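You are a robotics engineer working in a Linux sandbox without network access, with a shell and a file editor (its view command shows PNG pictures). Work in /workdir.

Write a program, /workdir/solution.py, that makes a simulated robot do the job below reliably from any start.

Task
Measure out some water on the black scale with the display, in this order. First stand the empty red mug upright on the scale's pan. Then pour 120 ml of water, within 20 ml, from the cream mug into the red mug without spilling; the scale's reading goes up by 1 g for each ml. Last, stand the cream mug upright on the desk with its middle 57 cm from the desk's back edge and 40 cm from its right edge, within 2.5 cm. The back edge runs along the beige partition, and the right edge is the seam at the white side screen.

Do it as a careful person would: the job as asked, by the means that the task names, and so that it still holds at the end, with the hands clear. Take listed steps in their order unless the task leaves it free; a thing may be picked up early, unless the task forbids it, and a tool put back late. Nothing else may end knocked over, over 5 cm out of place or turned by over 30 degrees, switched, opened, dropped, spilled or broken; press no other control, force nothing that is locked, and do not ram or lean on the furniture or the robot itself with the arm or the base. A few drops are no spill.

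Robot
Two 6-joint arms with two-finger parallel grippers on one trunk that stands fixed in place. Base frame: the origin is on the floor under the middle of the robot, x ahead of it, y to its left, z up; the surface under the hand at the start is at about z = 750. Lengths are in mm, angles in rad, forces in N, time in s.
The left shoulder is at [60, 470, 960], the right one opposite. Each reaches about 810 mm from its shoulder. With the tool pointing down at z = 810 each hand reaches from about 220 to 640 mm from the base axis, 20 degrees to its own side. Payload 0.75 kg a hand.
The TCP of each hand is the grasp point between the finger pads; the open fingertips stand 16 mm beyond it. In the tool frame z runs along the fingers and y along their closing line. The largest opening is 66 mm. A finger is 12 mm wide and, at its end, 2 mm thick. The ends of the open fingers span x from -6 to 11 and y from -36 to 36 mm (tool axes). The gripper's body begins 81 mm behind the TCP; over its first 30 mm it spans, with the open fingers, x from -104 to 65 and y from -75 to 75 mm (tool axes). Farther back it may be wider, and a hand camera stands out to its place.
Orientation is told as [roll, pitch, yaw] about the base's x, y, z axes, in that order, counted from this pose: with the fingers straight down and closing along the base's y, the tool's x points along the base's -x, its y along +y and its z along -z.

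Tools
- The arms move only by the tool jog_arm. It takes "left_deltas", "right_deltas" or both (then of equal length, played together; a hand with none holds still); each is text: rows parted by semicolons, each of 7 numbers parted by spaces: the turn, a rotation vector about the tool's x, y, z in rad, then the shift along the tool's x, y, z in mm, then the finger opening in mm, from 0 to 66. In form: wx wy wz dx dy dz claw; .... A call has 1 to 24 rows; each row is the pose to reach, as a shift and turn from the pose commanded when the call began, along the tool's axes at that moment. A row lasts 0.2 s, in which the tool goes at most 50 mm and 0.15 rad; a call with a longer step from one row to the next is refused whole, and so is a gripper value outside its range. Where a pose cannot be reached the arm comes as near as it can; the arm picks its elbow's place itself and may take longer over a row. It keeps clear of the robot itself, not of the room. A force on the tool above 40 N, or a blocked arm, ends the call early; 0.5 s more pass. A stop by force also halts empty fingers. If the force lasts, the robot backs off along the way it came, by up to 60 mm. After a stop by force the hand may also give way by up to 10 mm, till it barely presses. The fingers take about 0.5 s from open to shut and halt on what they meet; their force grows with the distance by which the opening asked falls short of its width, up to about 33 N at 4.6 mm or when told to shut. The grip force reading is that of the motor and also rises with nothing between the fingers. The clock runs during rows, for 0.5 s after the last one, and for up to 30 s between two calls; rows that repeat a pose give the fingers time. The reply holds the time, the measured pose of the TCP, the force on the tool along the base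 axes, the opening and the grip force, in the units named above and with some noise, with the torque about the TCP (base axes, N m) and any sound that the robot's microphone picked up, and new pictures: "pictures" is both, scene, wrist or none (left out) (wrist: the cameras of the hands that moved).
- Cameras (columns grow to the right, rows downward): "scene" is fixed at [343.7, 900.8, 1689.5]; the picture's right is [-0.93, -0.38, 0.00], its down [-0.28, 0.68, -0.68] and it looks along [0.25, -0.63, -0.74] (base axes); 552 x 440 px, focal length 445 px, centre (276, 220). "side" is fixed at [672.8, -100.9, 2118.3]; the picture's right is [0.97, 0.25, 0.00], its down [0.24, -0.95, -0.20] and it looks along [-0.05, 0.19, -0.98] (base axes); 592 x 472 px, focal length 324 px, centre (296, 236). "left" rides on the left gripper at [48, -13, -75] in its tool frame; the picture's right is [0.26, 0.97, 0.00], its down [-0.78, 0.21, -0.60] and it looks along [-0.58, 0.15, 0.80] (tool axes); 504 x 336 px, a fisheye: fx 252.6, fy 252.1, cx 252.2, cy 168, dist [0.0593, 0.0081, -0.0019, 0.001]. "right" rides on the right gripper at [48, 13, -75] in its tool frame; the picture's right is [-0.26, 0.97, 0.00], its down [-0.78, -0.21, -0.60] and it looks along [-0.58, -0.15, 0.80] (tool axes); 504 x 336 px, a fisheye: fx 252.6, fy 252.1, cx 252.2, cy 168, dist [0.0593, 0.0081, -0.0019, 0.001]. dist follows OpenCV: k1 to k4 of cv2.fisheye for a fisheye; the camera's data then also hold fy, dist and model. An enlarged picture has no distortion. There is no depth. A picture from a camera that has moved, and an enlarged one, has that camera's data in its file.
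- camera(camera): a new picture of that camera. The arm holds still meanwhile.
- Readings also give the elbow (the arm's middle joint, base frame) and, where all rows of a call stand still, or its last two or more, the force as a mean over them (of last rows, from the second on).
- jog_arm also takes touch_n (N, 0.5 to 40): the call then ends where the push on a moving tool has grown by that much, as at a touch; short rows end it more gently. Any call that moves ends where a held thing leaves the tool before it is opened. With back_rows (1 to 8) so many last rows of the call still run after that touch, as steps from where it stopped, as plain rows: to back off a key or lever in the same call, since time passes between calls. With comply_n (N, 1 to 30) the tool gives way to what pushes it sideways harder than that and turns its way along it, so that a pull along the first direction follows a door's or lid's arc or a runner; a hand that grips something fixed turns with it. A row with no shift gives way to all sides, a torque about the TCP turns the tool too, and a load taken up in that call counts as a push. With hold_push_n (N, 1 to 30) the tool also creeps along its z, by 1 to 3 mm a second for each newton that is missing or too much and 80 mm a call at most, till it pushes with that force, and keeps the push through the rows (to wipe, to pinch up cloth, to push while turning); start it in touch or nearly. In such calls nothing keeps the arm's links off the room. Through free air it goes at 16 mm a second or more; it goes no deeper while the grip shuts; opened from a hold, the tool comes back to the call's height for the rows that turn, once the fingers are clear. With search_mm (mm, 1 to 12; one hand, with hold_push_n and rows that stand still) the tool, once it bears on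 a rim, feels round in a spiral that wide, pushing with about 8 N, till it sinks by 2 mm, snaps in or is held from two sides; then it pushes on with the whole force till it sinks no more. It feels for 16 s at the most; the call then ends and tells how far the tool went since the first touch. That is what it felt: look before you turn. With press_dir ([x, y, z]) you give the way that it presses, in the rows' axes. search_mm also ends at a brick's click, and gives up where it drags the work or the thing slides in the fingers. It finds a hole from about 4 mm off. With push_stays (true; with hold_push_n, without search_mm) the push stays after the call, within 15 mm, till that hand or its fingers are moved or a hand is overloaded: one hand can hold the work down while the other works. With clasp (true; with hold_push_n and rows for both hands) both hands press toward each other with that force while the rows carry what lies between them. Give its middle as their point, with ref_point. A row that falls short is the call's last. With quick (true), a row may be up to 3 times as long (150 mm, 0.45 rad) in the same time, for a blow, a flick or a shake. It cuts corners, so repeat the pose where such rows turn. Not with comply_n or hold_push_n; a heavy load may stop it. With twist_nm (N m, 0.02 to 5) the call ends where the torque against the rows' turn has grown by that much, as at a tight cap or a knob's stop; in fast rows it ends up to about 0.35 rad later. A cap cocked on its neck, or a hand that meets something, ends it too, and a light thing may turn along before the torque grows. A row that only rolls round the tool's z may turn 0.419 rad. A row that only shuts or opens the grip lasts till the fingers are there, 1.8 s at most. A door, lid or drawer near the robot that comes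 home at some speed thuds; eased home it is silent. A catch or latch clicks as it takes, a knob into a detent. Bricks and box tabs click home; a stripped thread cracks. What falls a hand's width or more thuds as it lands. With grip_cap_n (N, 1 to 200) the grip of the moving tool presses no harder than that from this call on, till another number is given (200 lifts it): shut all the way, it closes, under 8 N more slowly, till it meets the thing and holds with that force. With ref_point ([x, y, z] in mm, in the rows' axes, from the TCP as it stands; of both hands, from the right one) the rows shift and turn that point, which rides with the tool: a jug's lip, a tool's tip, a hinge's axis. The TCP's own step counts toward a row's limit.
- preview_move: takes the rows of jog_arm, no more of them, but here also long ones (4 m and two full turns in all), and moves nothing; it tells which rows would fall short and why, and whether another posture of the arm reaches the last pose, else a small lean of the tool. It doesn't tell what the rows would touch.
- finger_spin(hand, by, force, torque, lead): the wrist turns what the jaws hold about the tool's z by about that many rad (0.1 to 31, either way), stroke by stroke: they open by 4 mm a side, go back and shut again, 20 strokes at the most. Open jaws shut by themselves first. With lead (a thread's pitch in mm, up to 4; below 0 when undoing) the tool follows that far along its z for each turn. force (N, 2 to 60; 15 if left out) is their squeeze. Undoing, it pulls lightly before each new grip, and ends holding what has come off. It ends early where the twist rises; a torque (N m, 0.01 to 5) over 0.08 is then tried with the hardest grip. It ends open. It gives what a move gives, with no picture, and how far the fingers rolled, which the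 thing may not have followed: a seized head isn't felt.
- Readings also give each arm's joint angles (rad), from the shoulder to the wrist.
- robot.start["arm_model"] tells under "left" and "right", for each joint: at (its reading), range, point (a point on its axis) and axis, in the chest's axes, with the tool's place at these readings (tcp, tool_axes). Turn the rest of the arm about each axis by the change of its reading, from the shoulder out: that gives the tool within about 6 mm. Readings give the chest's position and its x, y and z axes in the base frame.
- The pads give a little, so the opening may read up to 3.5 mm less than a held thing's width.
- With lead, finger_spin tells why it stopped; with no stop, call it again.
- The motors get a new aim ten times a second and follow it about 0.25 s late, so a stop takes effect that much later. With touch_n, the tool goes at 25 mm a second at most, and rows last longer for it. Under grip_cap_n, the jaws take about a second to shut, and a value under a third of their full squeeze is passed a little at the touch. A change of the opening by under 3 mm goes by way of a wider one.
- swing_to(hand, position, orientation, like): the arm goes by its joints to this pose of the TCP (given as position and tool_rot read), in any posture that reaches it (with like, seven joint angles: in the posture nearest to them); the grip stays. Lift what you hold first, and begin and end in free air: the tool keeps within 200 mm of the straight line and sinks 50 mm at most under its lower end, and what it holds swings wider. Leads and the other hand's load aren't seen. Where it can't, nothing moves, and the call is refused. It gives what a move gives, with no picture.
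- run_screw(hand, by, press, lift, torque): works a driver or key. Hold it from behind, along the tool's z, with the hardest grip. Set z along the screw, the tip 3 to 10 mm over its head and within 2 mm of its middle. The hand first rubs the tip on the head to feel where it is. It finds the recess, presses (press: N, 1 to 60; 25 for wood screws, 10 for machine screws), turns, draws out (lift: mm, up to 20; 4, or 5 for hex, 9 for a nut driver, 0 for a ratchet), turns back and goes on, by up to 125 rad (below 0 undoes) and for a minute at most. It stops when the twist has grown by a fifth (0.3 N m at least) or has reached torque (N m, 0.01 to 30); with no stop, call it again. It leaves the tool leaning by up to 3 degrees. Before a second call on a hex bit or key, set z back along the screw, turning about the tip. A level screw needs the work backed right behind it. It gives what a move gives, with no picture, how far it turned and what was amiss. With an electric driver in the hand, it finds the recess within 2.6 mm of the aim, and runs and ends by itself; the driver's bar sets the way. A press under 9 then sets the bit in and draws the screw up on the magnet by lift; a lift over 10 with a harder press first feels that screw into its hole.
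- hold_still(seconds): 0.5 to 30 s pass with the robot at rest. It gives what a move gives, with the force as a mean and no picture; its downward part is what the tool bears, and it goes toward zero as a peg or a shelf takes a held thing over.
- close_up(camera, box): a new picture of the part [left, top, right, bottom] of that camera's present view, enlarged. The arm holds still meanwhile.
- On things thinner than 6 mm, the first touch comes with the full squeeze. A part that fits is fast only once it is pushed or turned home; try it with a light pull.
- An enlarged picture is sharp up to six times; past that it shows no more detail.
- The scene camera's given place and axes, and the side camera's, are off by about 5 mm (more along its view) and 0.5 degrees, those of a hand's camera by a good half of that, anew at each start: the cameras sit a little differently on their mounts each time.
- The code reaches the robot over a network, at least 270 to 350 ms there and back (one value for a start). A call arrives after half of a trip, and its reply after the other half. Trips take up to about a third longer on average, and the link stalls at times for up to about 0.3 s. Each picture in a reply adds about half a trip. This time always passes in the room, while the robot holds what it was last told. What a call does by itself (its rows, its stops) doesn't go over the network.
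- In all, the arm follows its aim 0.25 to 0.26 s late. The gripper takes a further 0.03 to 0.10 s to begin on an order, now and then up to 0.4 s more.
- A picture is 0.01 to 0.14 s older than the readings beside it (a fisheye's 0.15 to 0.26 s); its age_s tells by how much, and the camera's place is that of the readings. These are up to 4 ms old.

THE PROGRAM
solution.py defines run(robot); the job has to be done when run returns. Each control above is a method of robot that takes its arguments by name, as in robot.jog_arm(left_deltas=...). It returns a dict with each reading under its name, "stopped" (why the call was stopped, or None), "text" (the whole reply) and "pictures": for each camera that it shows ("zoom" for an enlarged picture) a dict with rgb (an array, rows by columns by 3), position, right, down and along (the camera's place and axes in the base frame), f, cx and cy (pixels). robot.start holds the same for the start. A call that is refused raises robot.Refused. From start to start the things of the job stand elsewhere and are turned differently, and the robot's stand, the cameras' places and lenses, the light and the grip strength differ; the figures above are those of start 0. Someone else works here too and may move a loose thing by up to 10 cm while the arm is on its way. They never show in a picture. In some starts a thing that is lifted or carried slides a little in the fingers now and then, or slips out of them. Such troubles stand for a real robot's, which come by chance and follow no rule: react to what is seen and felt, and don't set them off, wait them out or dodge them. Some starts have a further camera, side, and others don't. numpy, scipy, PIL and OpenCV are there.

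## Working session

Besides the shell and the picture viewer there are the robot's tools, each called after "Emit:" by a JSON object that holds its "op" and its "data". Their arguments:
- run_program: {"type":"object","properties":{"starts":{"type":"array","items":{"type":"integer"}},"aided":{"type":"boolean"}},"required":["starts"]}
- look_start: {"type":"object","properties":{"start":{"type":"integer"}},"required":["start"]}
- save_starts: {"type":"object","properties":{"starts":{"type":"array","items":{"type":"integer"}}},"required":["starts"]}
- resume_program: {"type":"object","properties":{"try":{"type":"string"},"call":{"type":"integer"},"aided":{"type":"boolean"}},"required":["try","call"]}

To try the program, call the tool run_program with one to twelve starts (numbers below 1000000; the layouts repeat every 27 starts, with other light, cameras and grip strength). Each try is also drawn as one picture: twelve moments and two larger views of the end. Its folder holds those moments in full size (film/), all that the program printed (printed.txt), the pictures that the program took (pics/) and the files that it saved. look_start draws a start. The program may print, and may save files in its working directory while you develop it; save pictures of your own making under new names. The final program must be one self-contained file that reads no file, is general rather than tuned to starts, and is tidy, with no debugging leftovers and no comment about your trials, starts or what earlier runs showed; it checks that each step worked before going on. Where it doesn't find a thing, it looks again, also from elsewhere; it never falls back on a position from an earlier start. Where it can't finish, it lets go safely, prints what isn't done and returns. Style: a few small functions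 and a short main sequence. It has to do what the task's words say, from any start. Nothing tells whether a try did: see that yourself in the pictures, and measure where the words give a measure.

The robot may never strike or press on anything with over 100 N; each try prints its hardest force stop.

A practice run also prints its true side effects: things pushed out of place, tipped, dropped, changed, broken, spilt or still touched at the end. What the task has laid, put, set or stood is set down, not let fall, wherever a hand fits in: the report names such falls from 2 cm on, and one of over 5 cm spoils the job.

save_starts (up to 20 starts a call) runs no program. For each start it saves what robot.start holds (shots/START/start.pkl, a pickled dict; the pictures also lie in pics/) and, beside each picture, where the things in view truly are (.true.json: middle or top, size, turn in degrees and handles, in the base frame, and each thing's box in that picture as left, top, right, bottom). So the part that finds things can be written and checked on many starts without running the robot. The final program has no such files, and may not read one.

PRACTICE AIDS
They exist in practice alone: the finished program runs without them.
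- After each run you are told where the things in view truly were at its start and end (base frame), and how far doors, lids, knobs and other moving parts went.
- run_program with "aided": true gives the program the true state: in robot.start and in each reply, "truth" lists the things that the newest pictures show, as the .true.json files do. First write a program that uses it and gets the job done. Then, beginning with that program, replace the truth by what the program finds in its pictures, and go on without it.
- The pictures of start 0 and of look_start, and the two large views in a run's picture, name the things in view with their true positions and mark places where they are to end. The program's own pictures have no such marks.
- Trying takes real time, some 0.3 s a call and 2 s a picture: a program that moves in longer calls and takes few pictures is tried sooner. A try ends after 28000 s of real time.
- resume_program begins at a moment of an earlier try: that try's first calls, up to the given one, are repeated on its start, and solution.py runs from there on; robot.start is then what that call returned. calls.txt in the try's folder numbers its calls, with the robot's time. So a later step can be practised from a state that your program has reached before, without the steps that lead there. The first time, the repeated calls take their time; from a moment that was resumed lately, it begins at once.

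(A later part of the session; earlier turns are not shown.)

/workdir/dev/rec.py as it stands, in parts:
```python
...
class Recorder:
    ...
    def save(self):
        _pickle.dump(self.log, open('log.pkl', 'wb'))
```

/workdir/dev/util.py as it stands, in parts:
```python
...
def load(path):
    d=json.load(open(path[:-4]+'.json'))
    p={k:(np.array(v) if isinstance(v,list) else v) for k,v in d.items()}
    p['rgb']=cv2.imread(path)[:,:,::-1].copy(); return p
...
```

Emit:
{"op": "run_program", "data": {"starts": [2001,2002,2003,2004,2005,2006,2020,2021,2022,2023,2024], "aided": false}}

```text
start 2001: the program ran to its end; ended at 323 s after 189 calls; force stops 0; side effects: none; picture: runs/064_start2001/film.png
truly, at the start (base frame, mm): mug middle [224.0, 181.0, 797.0], turned -139.0 degrees; post scale pan top [429.0, 370.0, 768.0], turned -90.0 degrees; mug middle [334.0, 101.0, 797.0], turned -90.0 degrees; spare desk top [510.0, 410.0, 750.0], turned -90.0 degrees; post scale tare button middle [325.0, 315.0, 769.0], slid to -0.0 (shut 0.0, open 2.0); front right aerial middle [620.0, -547.0, 820.0], turned to -16.2 degrees (shut 0.0, open -75.0); post scale middle [411.0, 370.0, 759.0], turned -90.0 degrees; network plug middle [626.0, -471.0, 779.0], turned -99.0 degrees; sticky note middle [690.0, -434.0, 814.0], turned -88.0 degrees; router power plug middle [648.0, -377.0, 777.0], turned -99.0 degrees; right aerial middle [708.0, -588.0, 824.0], turned to -5.1 degrees (shut 0.0, open -75.0); front left aerial middle [682.0, -296.0, 799.0], turned to 63.7 degrees (shut 0.0, open 75.0); left aerial middle [753.0, -364.0, 835.0], turned to -11.8 degrees (shut 0.0, open -75.0); wireless router middle [742.0, -464.0, 782.0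], turned -99.0 degrees
truly, at the end (base frame, mm): mug middle [410.0, 369.0, 815.0], turned -177.0 degrees; post scale pan top [429.0, 370.0, 768.0], turned -90.0 degrees; mug middle [330.0, 197.0, 797.0], turned -75.0 degrees; spare desk top [510.0, 410.0, 750.0], turned -90.0 degrees; post scale tare button middle [325.0, 315.0, 769.0], slid to -0.0 (shut 0.0, open 2.0); post scale middle [411.0, 370.0, 759.0], turned -90.0 degrees; microfibre cloth middle [301.0, 729.0, 753.0], its own corners [[123.0, 883.0, 743.0], [148.0, 561.0, 754.0], [470.0, 581.0, 753.0], [444.0, 903.0, 755.0]], 100% lying open; lid middle [500.0, 810.0, 960.0], turned -90.0 degrees
truly, parts that move: post scale tare button slides from 0 (shut) to 2 (open) mm: -0 at the start, -0 to -0 on the way, -0 at the end; front right aerial turns from 0 (shut) to -75 (open) degrees: -16.2 at the start, -16.2 to -16.2 on the way, -16.2 at the end; right aerial turns from 0 (shut) to -75 (open) degrees: -5.1 at the start, -5.1 to -5.1 on the way, -5.1 at the end; front left aerial turns from 0 (shut) to 75 (open) degrees: 63.7 at the start, 63.7 to 63.7 on the way, 63.7 at the end; left aerial turns from 0 (shut) to -75 (open) degrees: -11.8 at the start, -11.8 to -11.8 on the way, -11.8 at the end
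Done: standing the red mug on the scale.
Done: pouring 120 ml (125 ml weighed).
Done: standing the cream mug on its mark.

start 2002: the program ran to its end; ended at 319 s after 181 calls; force stops 0; side effects: none; picture: runs/064_start2002/film.png
truly, at the start (base frame, mm): mug middle [327.0, 119.0, 797.0], turned -136.0 degrees; post scale pan top [537.0, 320.0, 768.0], turned -90.0 degrees; mug middle [480.0, 1.0, 797.0], turned -90.0 degrees; spare desk top [610.0, 360.0, 750.0], turned -90.0 degrees; usb stick middle [340.0, -20.0, 754.0], turned -50.0 degrees; post scale tare button middle [433.0, 265.0, 769.0], slid to -0.0 (shut 0.0, open 2.0); eraser middle [549.0, -40.0, 756.0], turned -90.0 degrees; post scale middle [519.0, 320.0, 759.0], turned -90.0 degrees
truly, at the end (base frame, mm): mug middle [524.0, 320.0, 815.0], turned 177.0 degrees; post scale pan top [537.0, 320.0, 768.0], turned -90.0 degrees; mug middle [432.0, 143.0, 797.0], turned -96.0 degrees; spare desk top [610.0, 360.0, 750.0], turned -90.0 degrees; microfibre cloth middle [401.0, 679.0, 753.0], its own corners [[223.0, 833.0, 743.0], [248.0, 511.0, 754.0], [570.0, 531.0, 753.0], [544.0, 853.0, 755.0]], 100% lying open; post scale tare button middle [433.0, 265.0, 769.0], slid to -0.0 (shut 0.0, open 2.0)
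truly, parts that move: post scale tare button slides from 0 (shut) to 2 (open) mm: -0 at the start, -0 to -0 on the way, -0 at the end
Done: standing the red mug on the scale.
Done: pouring 120 ml (112 ml weighed).
Done: standing the cream mug on its mark.

start 2003: the program ran to its end; ended at 480 s after 262 calls; force stops 0; side effects: none; picture: runs/064_start2003/film.png
truly, at the start (base frame, mm): mug middle [296.0, 177.0, 797.0], turned 122.0 degrees; post scale pan top [398.0, 390.0, 768.0], turned -90.0 degrees; mug middle [344.0, 32.0, 797.0], turned -90.0 degrees; spare desk top [510.0, 360.0, 750.0], turned -90.0 degrees; front right aerial middle [620.0, -597.0, 820.0], turned to -16.2 degrees (shut 0.0, open -75.0); network plug middle [626.0, -521.0, 779.0], turned -99.0 degrees; post scale tare button middle [294.0, 335.0, 769.0], slid to -0.0 (shut 0.0, open 2.0); post scale middle [380.0, 390.0, 759.0], turned -90.0 degrees; router power plug middle [648.0, -427.0, 777.0], turned -99.0 degrees; sticky note middle [690.0, -484.0, 814.0], turned -88.0 degrees; front left aerial middle [682.0, -346.0, 799.0], turned to 63.7 degrees (shut 0.0, open 75.0); right aerial middle [708.0, -638.0, 824.0], turned to -5.1 degrees (shut 0.0, open -75.0); left aerial middle [753.0, -414.0, 835.0], turned to -11.8 degrees (shut 0.0, open -75.0); wireless router middle [742.0, -514.0, 782.0], turned -99.0 degrees; lid middle [500.0, 760.0, 960.0], turned -90.0 degrees
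truly, at the end (base frame, mm): mug middle [382.0, 395.0, 815.0], turned 161.0 degrees; post scale pan top [398.0, 390.0, 768.0], turned -90.0 degrees; mug middle [337.0, 148.0, 797.0], turned -50.0 degrees; spare desk top [510.0, 360.0, 750.0], turned -90.0 degrees; post scale tare button middle [294.0, 335.0, 769.0], slid to -0.0 (shut 0.0, open 2.0); post scale middle [380.0, 390.0, 759.0], turned -90.0 degrees; lid middle [500.0, 760.0, 960.0], turned -90.0 degrees; microfibre cloth middle [301.0, 679.0, 753.0], its own corners [[123.0, 833.0, 743.0], [148.0, 511.0, 754.0], [470.0, 531.0, 753.0], [444.0, 853.0, 755.0]], 100% lying open
truly, parts that move: front right aerial turns from 0 (shut) to -75 (open) degrees: -16.2 at the start, -16.2 to -16.2 on the way, -16.2 at the end; post scale tare button slides from 0 (shut) to 2 (open) mm: -0 at the start, -0 to -0 on the way, -0 at the end; front left aerial turns from 0 (shut) to 75 (open) degrees: 63.7 at the start, 63.7 to 63.7 on the way, 63.7 at the end; right aerial turns from 0 (shut) to -75 (open) degrees: -5.1 at the start, -5.1 to -5.1 on the way, -5.1 at the end; left aerial turns from 0 (shut) to -75 (open) degrees: -11.8 at the start, -11.8 to -11.8 on the way, -11.8 at the end
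Trying again, since the red mug is no longer where it was.
Trying again, since the cream mug is sliding out of the fingers.
Done: standing the red mug on the scale.
Done: pouring 120 ml (109 ml weighed).
Done: standing the cream mug on its mark.

start 2004: the program ran to its end; ended at 285 s after 165 calls; force stops 0; side effects: none; picture: runs/064_start2004/film.png
truly, at the start (base frame, mm): mug middle [337.0, 93.0, 797.0], turned 85.0 degrees; post scale pan top [415.0, 320.0, 768.0], turned -90.0 degrees; mug middle [493.0, 11.0, 797.0], turned -90.0 degrees; spare desk top [560.0, 360.0, 750.0], turned -90.0 degrees; usb stick middle [290.0, -20.0, 754.0], turned -50.0 degrees; eraser middle [427.0, -40.0, 756.0], turned -90.0 degrees; post scale tare button middle [311.0, 265.0, 769.0], slid to -0.0 (shut 0.0, open 2.0); post scale middle [397.0, 320.0, 759.0], turned -90.0 degrees
truly, at the end (base frame, mm): mug middle [407.0, 335.0, 815.0], turned 121.0 degrees; post scale pan top [415.0, 320.0, 768.0], turned -90.0 degrees; mug middle [392.0, 153.0, 797.0], turned -13.0 degrees; spare desk top [560.0, 360.0, 750.0], turned -90.0 degrees; post scale tare button middle [311.0, 265.0, 769.0], slid to -0.0 (shut 0.0, open 2.0); post scale middle [397.0, 320.0, 759.0], turned -90.0 degrees; microfibre cloth middle [351.0, 679.0, 753.0], its own corners [[173.0, 833.0, 743.0], [198.0, 511.0, 754.0], [520.0, 531.0, 753.0], [494.0, 853.0, 755.0]], 100% lying open; lid middle [550.0, 760.0, 960.0], turned -90.0 degrees
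truly, parts that move: post scale tare button slides from 0 (shut) to 2 (open) mm: -0 at the start, -0 to -0 on the way, -0 at the end
Done: standing the red mug on the scale.
Done: pouring 120 ml (111 ml weighed).
Done: standing the cream mug on its mark.

start 2005: the program ran to its end; ended at 292 s after 163 calls; force stops 0; side effects: none; picture: runs/064_start2005/film.png
truly, at the start (base frame, mm): mug middle [344.0, 138.0, 797.0], turned -143.0 degrees; post scale pan top [367.0, 320.0, 768.0], turned -90.0 degrees; mug middle [482.0, 38.0, 797.0], turned -90.0 degrees; spare desk top [510.0, 360.0, 750.0], turned -90.0 degrees; post scale middle [349.0, 320.0, 759.0], turned -90.0 degrees; post scale tare button middle [263.0, 265.0, 769.0], slid to -0.0 (shut 0.0, open 2.0); front right aerial middle [620.0, -597.0, 820.0], turned to -16.2 degrees (shut 0.0, open -75.0); network plug middle [626.0, -521.0, 779.0], turned -99.0 degrees; router power plug middle [648.0, -427.0, 777.0], turned -99.0 degrees; sticky note middle [690.0, -484.0, 814.0], turned -88.0 degrees; front left aerial middle [682.0, -346.0, 799.0], turned to 63.7 degrees (shut 0.0, open 75.0); right aerial middle [708.0, -638.0, 824.0], turned to -5.1 degrees (shut 0.0, open -75.0); left aerial middle [753.0, -414.0, 835.0], turned to -11.8 degrees (shut 0.0, open -75.0); wireless router middle [742.0, -514.0, 782.0], turned -99.0 degrees
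truly, at the end (base frame, mm): mug middle [352.0, 324.0, 815.0], turned 168.0 degrees; post scale pan top [367.0, 320.0, 768.0], turned -90.0 degrees; mug middle [331.0, 141.0, 797.0], turned -105.0 degrees; spare desk top [510.0, 360.0, 750.0], turned -90.0 degrees; post scale middle [349.0, 320.0, 759.0], turned -90.0 degrees; post scale tare button middle [263.0, 265.0, 769.0], slid to -0.0 (shut 0.0, open 2.0); microfibre cloth middle [301.0, 679.0, 753.0], its own corners [[123.0, 833.0, 743.0], [148.0, 511.0, 754.0], [470.0, 531.0, 753.0], [444.0, 853.0, 755.0]], 100% lying open; lid middle [500.0, 760.0, 960.0], turned -90.0 degrees
truly, parts that move: post scale tare button slides from 0 (shut) to 2 (open) mm: -0 at the start, -0 to -0 on the way, -0 at the end; front right aerial turns from 0 (shut) to -75 (open) degrees: -16.2 at the start, -16.2 to -16.2 on the way, -16.2 at the end; front left aerial turns from 0 (shut) to 75 (open) degrees: 63.7 at the start, 63.7 to 63.7 on the way, 63.7 at the end; right aerial turns from 0 (shut) to -75 (open) degrees: -5.1 at the start, -5.1 to -5.1 on the way, -5.1 at the end; left aerial turns from 0 (shut) to -75 (open) degrees: -11.8 at the start, -11.8 to -11.8 on the way, -11.8 at the end
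Done: standing the red mug on the scale.
Done: pouring 120 ml (111 ml weighed).
Done: standing the cream mug on its mark.

start 2006: the program ran to its end; ended at 327 s after 184 calls; force stops 0; side effects: none; picture: runs/064_start2006/film.png
truly, at the start (base frame, mm): mug middle [268.0, 150.0, 797.0], turned 103.0 degrees; post scale pan top [372.0, 320.0, 768.0], turned -90.0 degrees; mug middle [451.0, 67.0, 797.0], turned -90.0 degrees; spare desk top [560.0, 360.0, 750.0], turned -90.0 degrees; front right aerial middle [670.0, -597.0, 820.0], turned to -16.2 degrees (shut 0.0, open -75.0); network plug middle [676.0, -521.0, 779.0], turned -99.0 degrees; router power plug middle [698.0, -427.0, 777.0], turned -99.0 degrees; sticky note middle [740.0, -484.0, 814.0], turned -88.0 degrees; post scale tare button middle [268.0, 265.0, 769.0], slid to -0.0 (shut 0.0, open 2.0); post scale middle [354.0, 320.0, 759.0], turned -90.0 degrees; front left aerial middle [732.0, -346.0, 799.0], turned to 63.7 degrees (shut 0.0, open 75.0)
truly, at the end (base frame, mm): mug middle [363.0, 334.0, 815.0], turned 126.0 degrees; post scale pan top [372.0, 320.0, 768.0], turned -90.0 degrees; mug middle [386.0, 145.0, 797.0], turned -55.0 degrees; spare desk top [560.0, 360.0, 750.0], turned -90.0 degrees; post scale middle [354.0, 320.0, 759.0], turned -90.0 degrees; post scale tare button middle [268.0, 265.0, 769.0], slid to -0.0 (shut 0.0, open 2.0); microfibre cloth middle [351.0, 679.0, 753.0], its own corners [[173.0, 833.0, 743.0], [198.0, 511.0, 754.0], [520.0, 531.0, 753.0], [494.0, 853.0, 755.0]], 100% lying open; lid middle [550.0, 760.0, 960.0], turned -90.0 degrees
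truly, parts that move: front right aerial turns from 0 (shut) to -75 (open) degrees: -16.2 at the start, -16.2 to -16.2 on the way, -16.2 at the end; post scale tare button slides from 0 (shut) to 2 (open) mm: -0 at the start, -0 to -0 on the way, -0 at the end; front left aerial turns from 0 (shut) to 75 (open) degrees: 63.7 at the start, 63.7 to 63.7 on the way, 63.7 at the end
Done: standing the red mug on the scale.
Done: pouring 120 ml (126 ml weighed).
Done: standing the cream mug on its mark.

start 2020: the program ran to its end; ended at 345 s after 194 calls; force stops 0; side effects: none; picture: runs/064_start2020/film.png
truly, at the start (base frame, mm): mug middle [301.0, 84.0, 797.0], turned -11.0 degrees; post scale pan top [400.0, 320.0, 768.0], turned -90.0 degrees; mug middle [551.0, 53.0, 797.0], turned -90.0 degrees; spare desk top [560.0, 360.0, 750.0], turned -90.0 degrees; usb stick middle [290.0, -20.0, 754.0], turned -50.0 degrees; post scale middle [382.0, 320.0, 759.0], turned -90.0 degrees; eraser middle [412.0, -40.0, 756.0], turned -90.0 degrees; post scale tare button middle [296.0, 265.0, 769.0], slid to -0.0 (shut 0.0, open 2.0)
truly, at the end (base frame, mm): mug middle [417.0, 328.0, 815.0], turned 23.0 degrees; post scale pan top [400.0, 320.0, 768.0], turned -90.0 degrees; mug middle [393.0, 154.0, 797.0], turned -15.0 degrees; spare desk top [560.0, 360.0, 750.0], turned -90.0 degrees; post scale tare button middle [296.0, 265.0, 769.0], slid to -0.0 (shut 0.0, open 2.0); post scale middle [382.0, 320.0, 759.0], turned -90.0 degrees; microfibre cloth middle [351.0, 679.0, 753.0], its own corners [[173.0, 833.0, 743.0], [198.0, 511.0, 754.0], [520.0, 531.0, 753.0], [494.0, 853.0, 755.0]], 100% lying open; lid middle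 [550.0, 760.0, 960.0], turned -90.0 degrees
truly, parts that move: post scale tare button slides from 0 (shut) to 2 (open) mm: -0 at the start, -0 to -0 on the way, -0 at the end
Done: standing the red mug on the scale.
Done: pouring 120 ml (125 ml weighed).
Done: standing the cream mug on its mark.

start 2021: the program ran to its end; ended at 454 s after 264 calls; force stops 0; side effects: none; picture: runs/064_start2021/film.png
truly, at the start (base frame, mm): mug middle [278.0, 142.0, 797.0], turned 86.0 degrees; post scale pan top [377.0, 320.0, 768.0], turned -90.0 degrees; mug middle [466.0, 47.0, 797.0], turned -90.0 degrees; spare desk top [560.0, 360.0, 750.0], turned -90.0 degrees; front right aerial middle [670.0, -597.0, 820.0], turned to -16.2 degrees (shut 0.0, open -75.0); network plug middle [676.0, -521.0, 779.0], turned -99.0 degrees; post scale tare button middle [273.0, 265.0, 769.0], slid to -0.0 (shut 0.0, open 2.0); router power plug middle [698.0, -427.0, 777.0], turned -99.0 degrees; post scale middle [359.0, 320.0, 759.0], turned -90.0 degrees; sticky note middle [740.0, -484.0, 814.0], turned -88.0 degrees; front left aerial middle [732.0, -346.0, 799.0], turned to 63.7 degrees (shut 0.0, open 75.0)
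truly, at the end (base frame, mm): mug middle [368.0, 334.0, 815.0], turned 121.0 degrees; post scale pan top [377.0, 320.0, 768.0], turned -90.0 degrees; mug middle [387.0, 143.0, 797.0], turned -58.0 degrees; spare desk top [560.0, 360.0, 750.0], turned -90.0 degrees; post scale middle [359.0, 320.0, 759.0], turned -90.0 degrees; post scale tare button middle [273.0, 265.0, 769.0], slid to -0.0 (shut 0.0, open 2.0); microfibre cloth middle [351.0, 679.0, 753.0], its own corners [[173.0, 833.0, 743.0], [198.0, 511.0, 754.0], [520.0, 531.0, 753.0], [494.0, 853.0, 755.0]], 100% lying open; lid middle [550.0, 760.0, 960.0], turned -90.0 degrees
truly, parts that move: front right aerial turns from 0 (shut) to -75 (open) degrees: -16.2 at the start, -16.2 to -16.2 on the way, -16.2 at the end; post scale tare button slides from 0 (shut) to 2 (open) mm: -0 at the start, -0 to -0 on the way, -0 at the end; front left aerial turns from 0 (shut) to 75 (open) degrees: 63.7 at the start, 63.7 to 63.7 on the way, 63.7 at the end
Trying again, since the left arm did not get there (stopped in row 12 (left hand): the held thing left the tool; the commanded pose is now the measured one).
Trying again, since the cream mug is sliding out of the fingers.
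Done: standing the red mug on the scale.
Done: pouring 120 ml (127 ml weighed).
Done: standing the cream mug on its mark.

start 2022: the program ran to its end; ended at 288 s after 164 calls; force stops 0; side effects: none; picture: runs/064_start2022/film.png
truly, at the start (base frame, mm): mug middle [280.0, 143.0, 797.0], turned -168.0 degrees; post scale pan top [436.0, 320.0, 768.0], turned -90.0 degrees; mug middle [363.0, 9.0, 797.0], turned -90.0 degrees; spare desk top [510.0, 360.0, 750.0], turned -90.0 degrees; front right aerial middle [620.0, -597.0, 820.0], turned to -16.2 degrees (shut 0.0, open -75.0); network plug middle [626.0, -521.0, 779.0], turned -99.0 degrees; router power plug middle [648.0, -427.0, 777.0], turned -99.0 degrees; sticky note middle [690.0, -484.0, 814.0], turned -88.0 degrees; front left aerial middle [682.0, -346.0, 799.0], turned to 63.7 degrees (shut 0.0, open 75.0); post scale tare button middle [332.0, 265.0, 769.0], slid to -0.0 (shut 0.0, open 2.0); right aerial middle [708.0, -638.0, 824.0], turned to -5.1 degrees (shut 0.0, open -75.0); left aerial middle [753.0, -414.0, 835.0], turned to -11.8 degrees (shut 0.0, open -75.0); post scale middle [418.0, 320.0, 759.0], turned -90.0 degrees; wireless router middle [742.0, -514.0, 782.0], turned -99.0 degrees
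truly, at the end (base frame, mm): mug middle [422.0, 326.0, 815.0], turned 166.0 degrees; post scale pan top [436.0, 320.0, 768.0], turned -90.0 degrees; mug middle [335.0, 144.0, 797.0], turned -54.0 degrees; spare desk top [510.0, 360.0, 750.0], turned -90.0 degrees; post scale tare button middle [332.0, 265.0, 769.0], slid to -0.0 (shut 0.0, open 2.0); post scale middle [418.0, 320.0, 759.0], turned -90.0 degrees; microfibre cloth middle [301.0, 679.0, 753.0], its own corners [[123.0, 833.0, 743.0], [148.0, 511.0, 754.0], [470.0, 531.0, 753.0], [444.0, 853.0, 755.0]], 100% lying open; lid middle [500.0, 760.0, 960.0], turned -90.0 degrees
truly, parts that move: front right aerial turns from 0 (shut) to -75 (open) degrees: -16.2 at the start, -16.2 to -16.2 on the way, -16.2 at the end; front left aerial turns from 0 (shut) to 75 (open) degrees: 63.7 at the start, 63.7 to 63.7 on the way, 63.7 at the end; post scale tare button slides from 0 (shut) to 2 (open) mm: -0 at the start, -0 to -0 on the way, -0 at the end; right aerial turns from 0 (shut) to -75 (open) degrees: -5.1 at the start, -5.1 to -5.1 on the way, -5.1 at the end; left aerial turns from 0 (shut) to -75 (open) degrees: -11.8 at the start, -11.8 to -11.8 on the way, -11.8 at the end
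Done: standing the red mug on the scale.
Done: pouring 120 ml (108 ml weighed).
Done: standing the cream mug on its mark.

start 2023: the program ran to its end; ended at 277 s after 164 calls; force stops 0; side effects: none; picture: runs/064_start2023/film.png
truly, at the start (base frame, mm): mug middle [234.0, 198.0, 797.0], turned -47.0 degrees; post scale pan top [447.0, 320.0, 768.0], turned -90.0 degrees; mug middle [406.0, 82.0, 797.0], turned -90.0 degrees; spare desk top [510.0, 360.0, 750.0], turned -90.0 degrees; front right aerial middle [620.0, -597.0, 820.0], turned to -16.2 degrees (shut 0.0, open -75.0); network plug middle [626.0, -521.0, 779.0], turned -99.0 degrees; router power plug middle [648.0, -427.0, 777.0], turned -99.0 degrees; sticky note middle [690.0, -484.0, 814.0], turned -88.0 degrees; front left aerial middle [682.0, -346.0, 799.0], turned to 63.7 degrees (shut 0.0, open 75.0); post scale tare button middle [343.0, 265.0, 769.0], slid to -0.0 (shut 0.0, open 2.0); right aerial middle [708.0, -638.0, 824.0], turned to -5.1 degrees (shut 0.0, open -75.0); left aerial middle [753.0, -414.0, 835.0], turned to -11.8 degrees (shut 0.0, open -75.0); post scale middle [429.0, 320.0, 759.0], turned -90.0 degrees; wireless router middle [742.0, -514.0, 782.0], turned -99.0 degrees
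truly, at the end (base frame, mm): mug middle [466.0, 321.0, 815.0], turned 5.0 degrees; post scale pan top [447.0, 320.0, 768.0], turned -90.0 degrees; mug middle [334.0, 141.0, 797.0], turned -76.0 degrees; spare desk top [510.0, 360.0, 750.0], turned -90.0 degrees; post scale tare button middle [343.0, 265.0, 769.0], slid to -0.0 (shut 0.0, open 2.0); lid middle [500.0, 760.0, 960.0], turned -90.0 degrees; microfibre cloth middle [301.0, 679.0, 753.0], its own corners [[123.0, 833.0, 743.0], [148.0, 511.0, 754.0], [470.0, 531.0, 753.0], [444.0, 853.0, 755.0]], 100% lying open; post scale middle [429.0, 320.0, 759.0], turned -90.0 degrees
truly, parts that move: front right aerial turns from 0 (shut) to -75 (open) degrees: -16.2 at the start, -16.2 to -16.2 on the way, -16.2 at the end; front left aerial turns from 0 (shut) to 75 (open) degrees: 63.7 at the start, 63.7 to 63.7 on the way, 63.7 at the end; post scale tare button slides from 0 (shut) to 2 (open) mm: -0 at the start, -0 to -0 on the way, -0 at the end; right aerial turns from 0 (shut) to -75 (open) degrees: -5.1 at the start, -5.1 to -5.1 on the way, -5.1 at the end; left aerial turns from 0 (shut) to -75 (open) degrees: -11.8 at the start, -11.8 to -11.8 on the way, -11.8 at the end
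Done: standing the red mug on the scale.
Done: pouring 120 ml (108 ml weighed).
Done: standing the cream mug on its mark.

start 2024: the program ran to its end; ended at 327 s after 186 calls; force stops 0; side effects: none; picture: runs/064_start2024/film.png
truly, at the start (base frame, mm): mug middle [271.0, 143.0, 797.0], turned -56.0 degrees; post scale pan top [398.0, 383.0, 768.0], turned -90.0 degrees; mug middle [480.0, 11.0, 797.0], turned -90.0 degrees; spare desk top [510.0, 360.0, 750.0], turned -90.0 degrees; front right aerial middle [620.0, -597.0, 820.0], turned to -16.2 degrees (shut 0.0, open -75.0); network plug middle [626.0, -521.0, 779.0], turned -99.0 degrees; router power plug middle [648.0, -427.0, 777.0], turned -99.0 degrees; sticky note middle [690.0, -484.0, 814.0], turned -88.0 degrees; post scale tare button middle [294.0, 328.0, 769.0], slid to -0.0 (shut 0.0, open 2.0); post scale middle [380.0, 383.0, 759.0], turned -90.0 degrees; front left aerial middle [682.0, -346.0, 799.0], turned to 63.7 degrees (shut 0.0, open 75.0); right aerial middle [708.0, -638.0, 824.0], turned to -5.1 degrees (shut 0.0, open -75.0); left aerial middle [753.0, -414.0, 835.0], turned to -11.8 degrees (shut 0.0, open -75.0); wireless router middle [742.0, -514.0, 782.0], turned -99.0 degrees; lid middle [500.0, 760.0, 960.0], turned -90.0 degrees
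truly, at the end (base frame, mm): mug middle [416.0, 388.0, 815.0], turned 18.0 degrees; post scale pan top [398.0, 383.0, 768.0], turned -90.0 degrees; mug middle [335.0, 147.0, 797.0], turned -39.0 degrees; spare desk top [510.0, 360.0, 750.0], turned -90.0 degrees; post scale tare button middle [294.0, 328.0, 769.0], slid to -0.0 (shut 0.0, open 2.0); post scale middle [380.0, 383.0, 759.0], turned -90.0 degrees; lid middle [500.0, 760.0, 960.0], turned -90.0 degrees; microfibre cloth middle [301.0, 679.0, 753.0], its own corners [[123.0, 833.0, 743.0], [148.0, 511.0, 754.0], [470.0, 531.0, 753.0], [444.0, 853.0, 755.0]], 100% lying open
truly, parts that move: front right aerial turns from 0 (shut) to -75 (open) degrees: -16.2 at the start, -16.2 to -16.2 on the way, -16.2 at the end; post scale tare button slides from 0 (shut) to 2 (open) mm: -0 at the start, -0 to -0 on the way, -0 at the end; front left aerial turns from 0 (shut) to 75 (open) degrees: 63.7 at the start, 63.7 to 63.7 on the way, 63.7 at the end; right aerial turns from 0 (shut) to -75 (open) degrees: -5.1 at the start, -5.1 to -5.1 on the way, -5.1 at the end; left aerial turns from 0 (shut) to -75 (open) degrees: -11.8 at the start, -11.8 to -11.8 on the way, -11.8 at the end
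Done: standing the red mug on the scale.
Done: pouring 120 ml (125 ml weighed).
Done: standing the cream mug on its mark.
```

```bash
cd /workdir; ls -t dev tmp | head -40; ls runs/064_start2021 runs/064_start2021/film; grep -rl "ends.png" dev tmp --include=*.py 2>/dev/null; python3 - <<'E'
import json,glob
f=sorted(glob.glob('shots/*/pics/*scene*.true.json'))[:1]
print(f)
for x in f:
    d=json.load(open(x))
    for t in (d if isinstance(d,list) else d.get('things',d)):
        s=json.dumps(t)
        if 'desk' in s or 'mark' in s or 'place' in s: print(s[:400])
E
```

```text
tmp:
ends.png
m.png
bites.txt
m0.txt
mB.txt
mA.txt
vB
vA
m1.txt
m2.txt
c_old.txt
c_new.txt
trace.txt
seam_035_start137.png
seam_035_start136.png
seam_034_start110.png
seam_035_start162.png
seam_035_start151.png
seam_035_start117.png
m2.png
a.txt
b.txt
sp_034_start137.pkl
sp_034_start136.pkl
sp_034_start117.pkl
sp_034_start137.png
sp_034_start110.pkl
sp_034_start110.png
sp_034_start136.png
sp_034_start117.png
s
base.txt
m1.png
digits.pkl
d20.png
d16.png
d9.png
d7.png
d4.png
runs/064_start2021:
calls.txt
film
film.png
pics
printed.txt
solution.py

runs/064_start2021/film:
00_0s.png
01_17s.png
02_49s.png
03_64s.png
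04_95s.png
05_123s.png
06_148s.png
07_187s.png
08_235s.png
09_292s.png
10_365s.png
11_454s.png
['shots/0/pics/000_scene.true.json']
{"name": "spare desk", "top": [827.0, 35.0, 750.0], "size": [1100.0, 660.0], "yaw": -135.0}
```

View /workdir/runs/064_start2021/film.png

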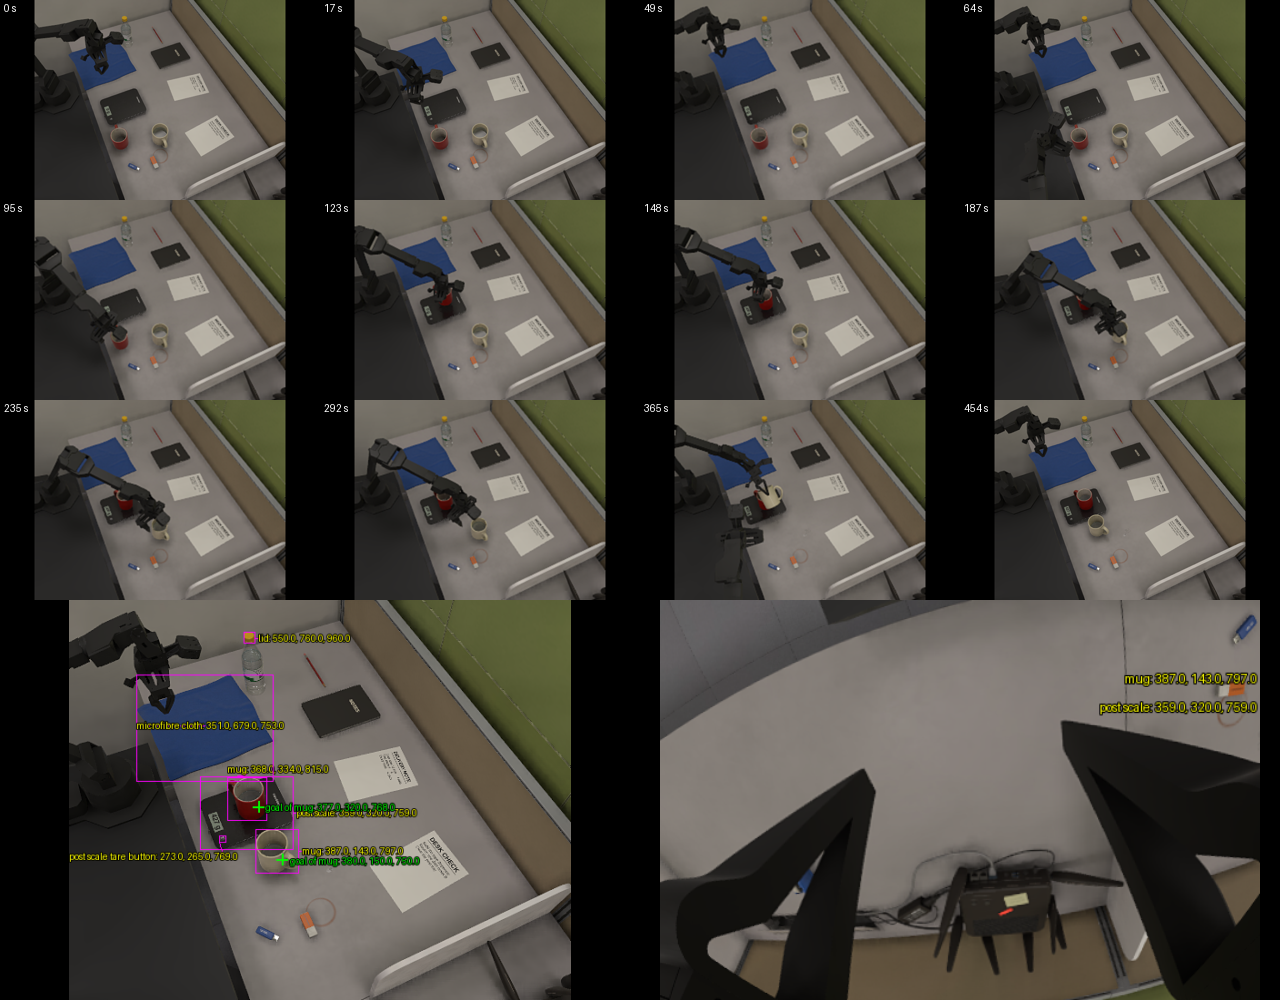

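```bash
cd /workdir; python3 - <<'E'
import numpy as np, glob
from PIL import Image, ImageDraw
R={2001:((510,410),(330,197),(429,370),(410,369)),2002:((610,360),(432,143),(537,320),(524,320)),2003:((510,360),(337,148),(398,390),(382,395)),
2004:((560,360),(392,153),(415,320),(407,335)),2005:((510,360),(331,141),(367,320),(352,324)),2006:((560,360),(386,145),(372,320),(363,334)),
2020:((560,360),(393,154),(400,320),(417,328)),2021:((560,360),(387,143),(377,320),(368,334)),2022:((510,360),(335,144),(436,320),(422,326)),
2023:((510,360),(334,141),(447,320),(466,321)),2024:((510,360),(335,147),(398,383),(416,388))}
for s,(d,c,p,r) in R.items():
    print(s,'cream off mark %.1f'%np.hypot(c[0]-d[0]+180,c[1]-d[1]+210),'red off pan middle %.1f'%np.hypot(r[0]-p[0],r[1]-p[1]))
W=Image.new('RGB',(4*440,3*440))
for i,s in enumerate(R):
    f=sorted(glob.glob(f'runs/064_start{s}/film/11_*.png'))[0]
    im=Image.open(f).convert('RGB'); a=np.asarray(im).astype(float)
    m=(a[...,0]>60)&(a[...,0]>2.5*a[...,1])&(a[...,0]>2.5*a[...,2])
    ys,xs=np.nonzero(m); x,y=np.median(xs),np.median(ys)
    t=im.crop((int(x-95),int(y-70),int(x+105),int(y+130))).resize((440,440),Image.LANCZOS)
    ImageDraw.Draw(t).text((4,4),str(s),fill=(255,255,0)); W.paste(t,((i%4)*440,(i//4)*440))
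W.save('tmp/ends2.png')
E
cat runs/064_start2021/printed.txt; grep -n -i "left the tool\|thud\|sound" runs/064_start20*/calls.txt | cut -c1-260; md5sum solution.py runs/064_start2021/solution.py
```

```text
2001 cream off mark 3.0 red off pan middle 19.0
2002 cream off mark 7.3 red off pan middle 13.0
2003 cream off mark 7.3 red off pan middle 16.8
2004 cream off mark 12.4 red off pan middle 17.0
2005 cream off mark 9.1 red off pan middle 15.5
2006 cream off mark 7.8 red off pan middle 16.6
2020 cream off mark 13.6 red off pan middle 18.8
2021 cream off mark 9.9 red off pan middle 16.6
2022 cream off mark 7.8 red off pan middle 15.2
2023 cream off mark 9.8 red off pan middle 19.0
2024 cream off mark 5.8 red off pan middle 18.7
Trying again, since the left arm did not get there (stopped in row 12 (left hand): the held thing left the tool; the commanded pose is now the measured one).
Trying again, since the cream mug is sliding out of the fingers.
Done: standing the red mug on the scale.
Done: pouring 120 ml (127 ml weighed).
Done: standing the cream mug on its mark.
680d9b6efaa38f509f8c4bc35070331d  solution.py
680d9b6efaa38f509f8c4bc35070331d  runs/064_start2021/solution.py
```

View /workdir/tmp/ends2.png

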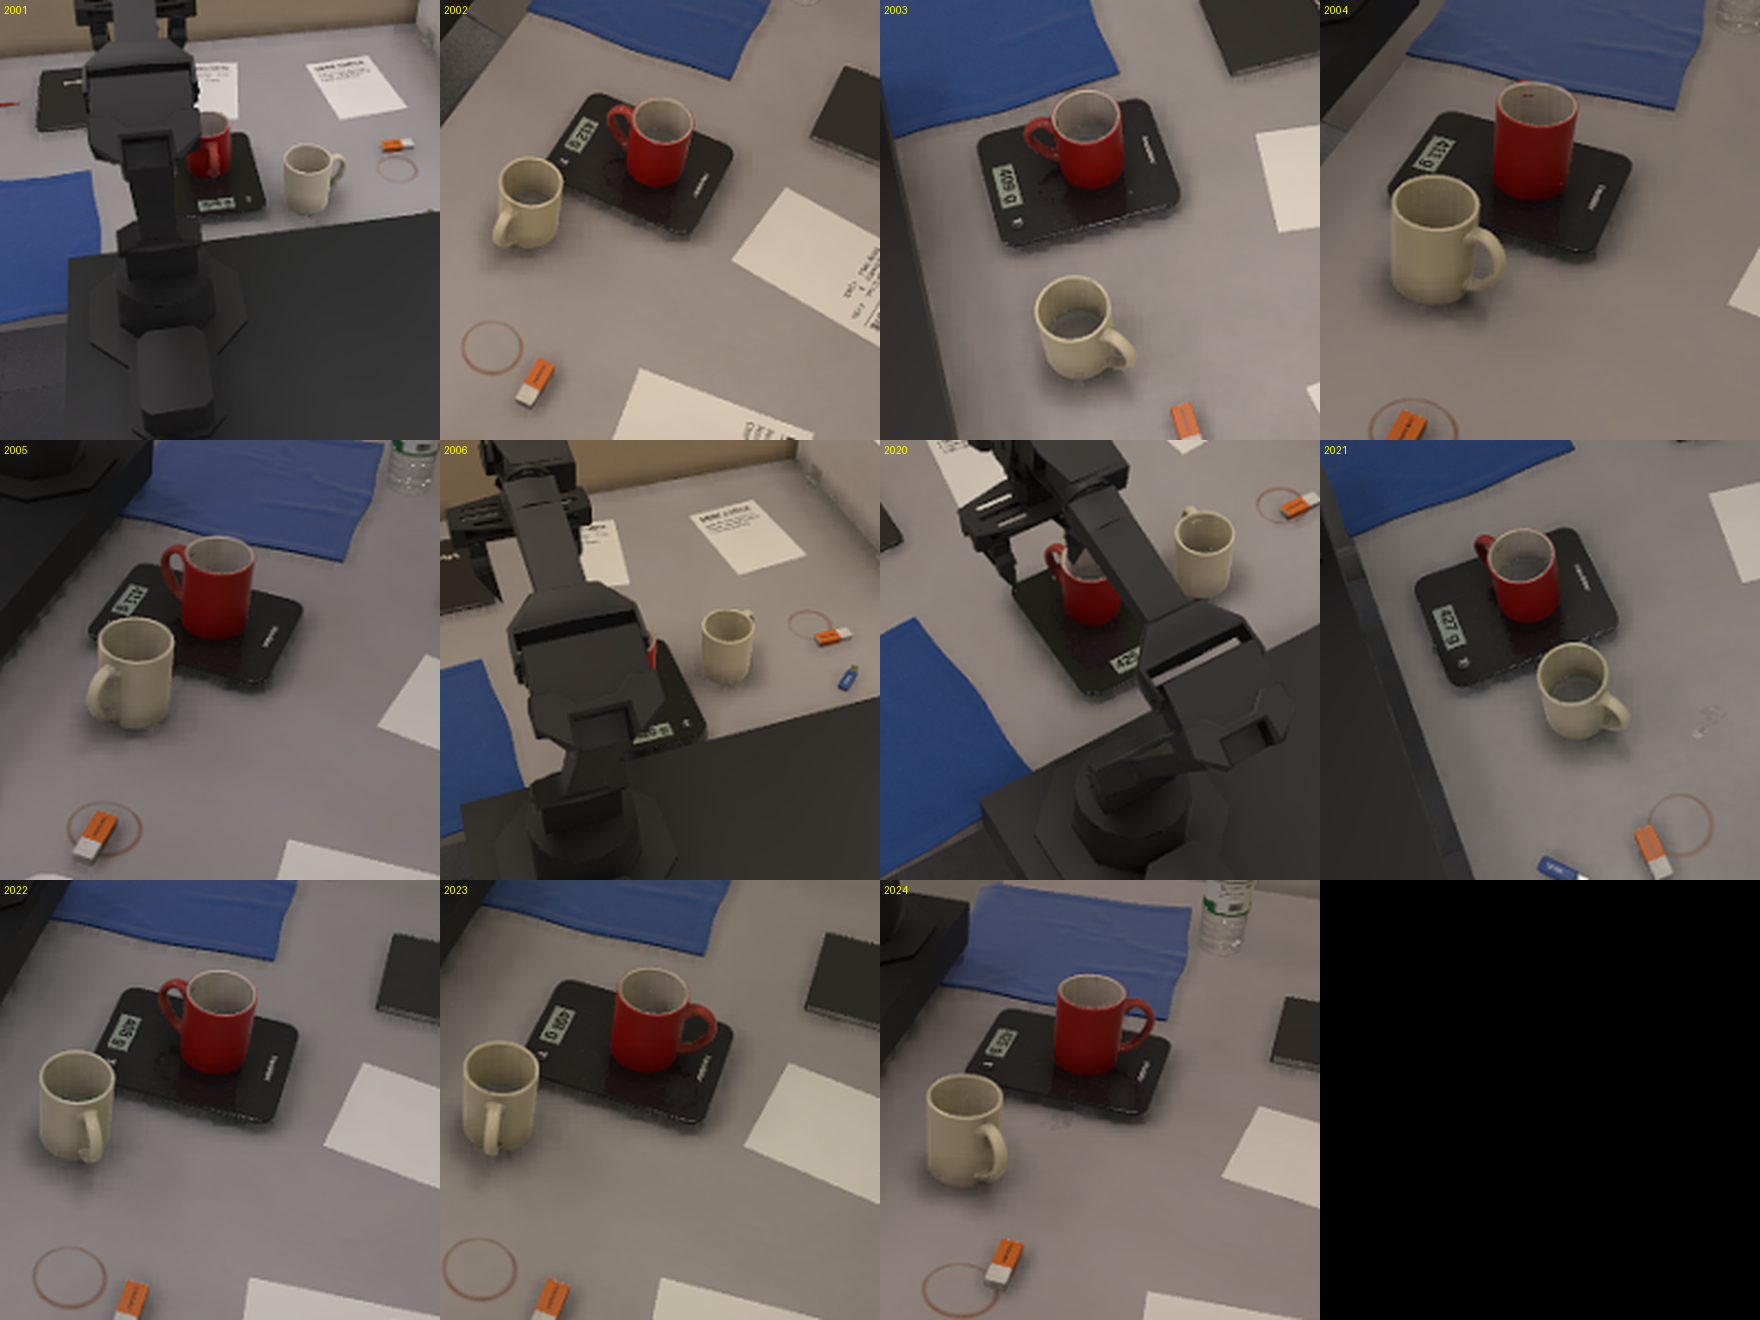

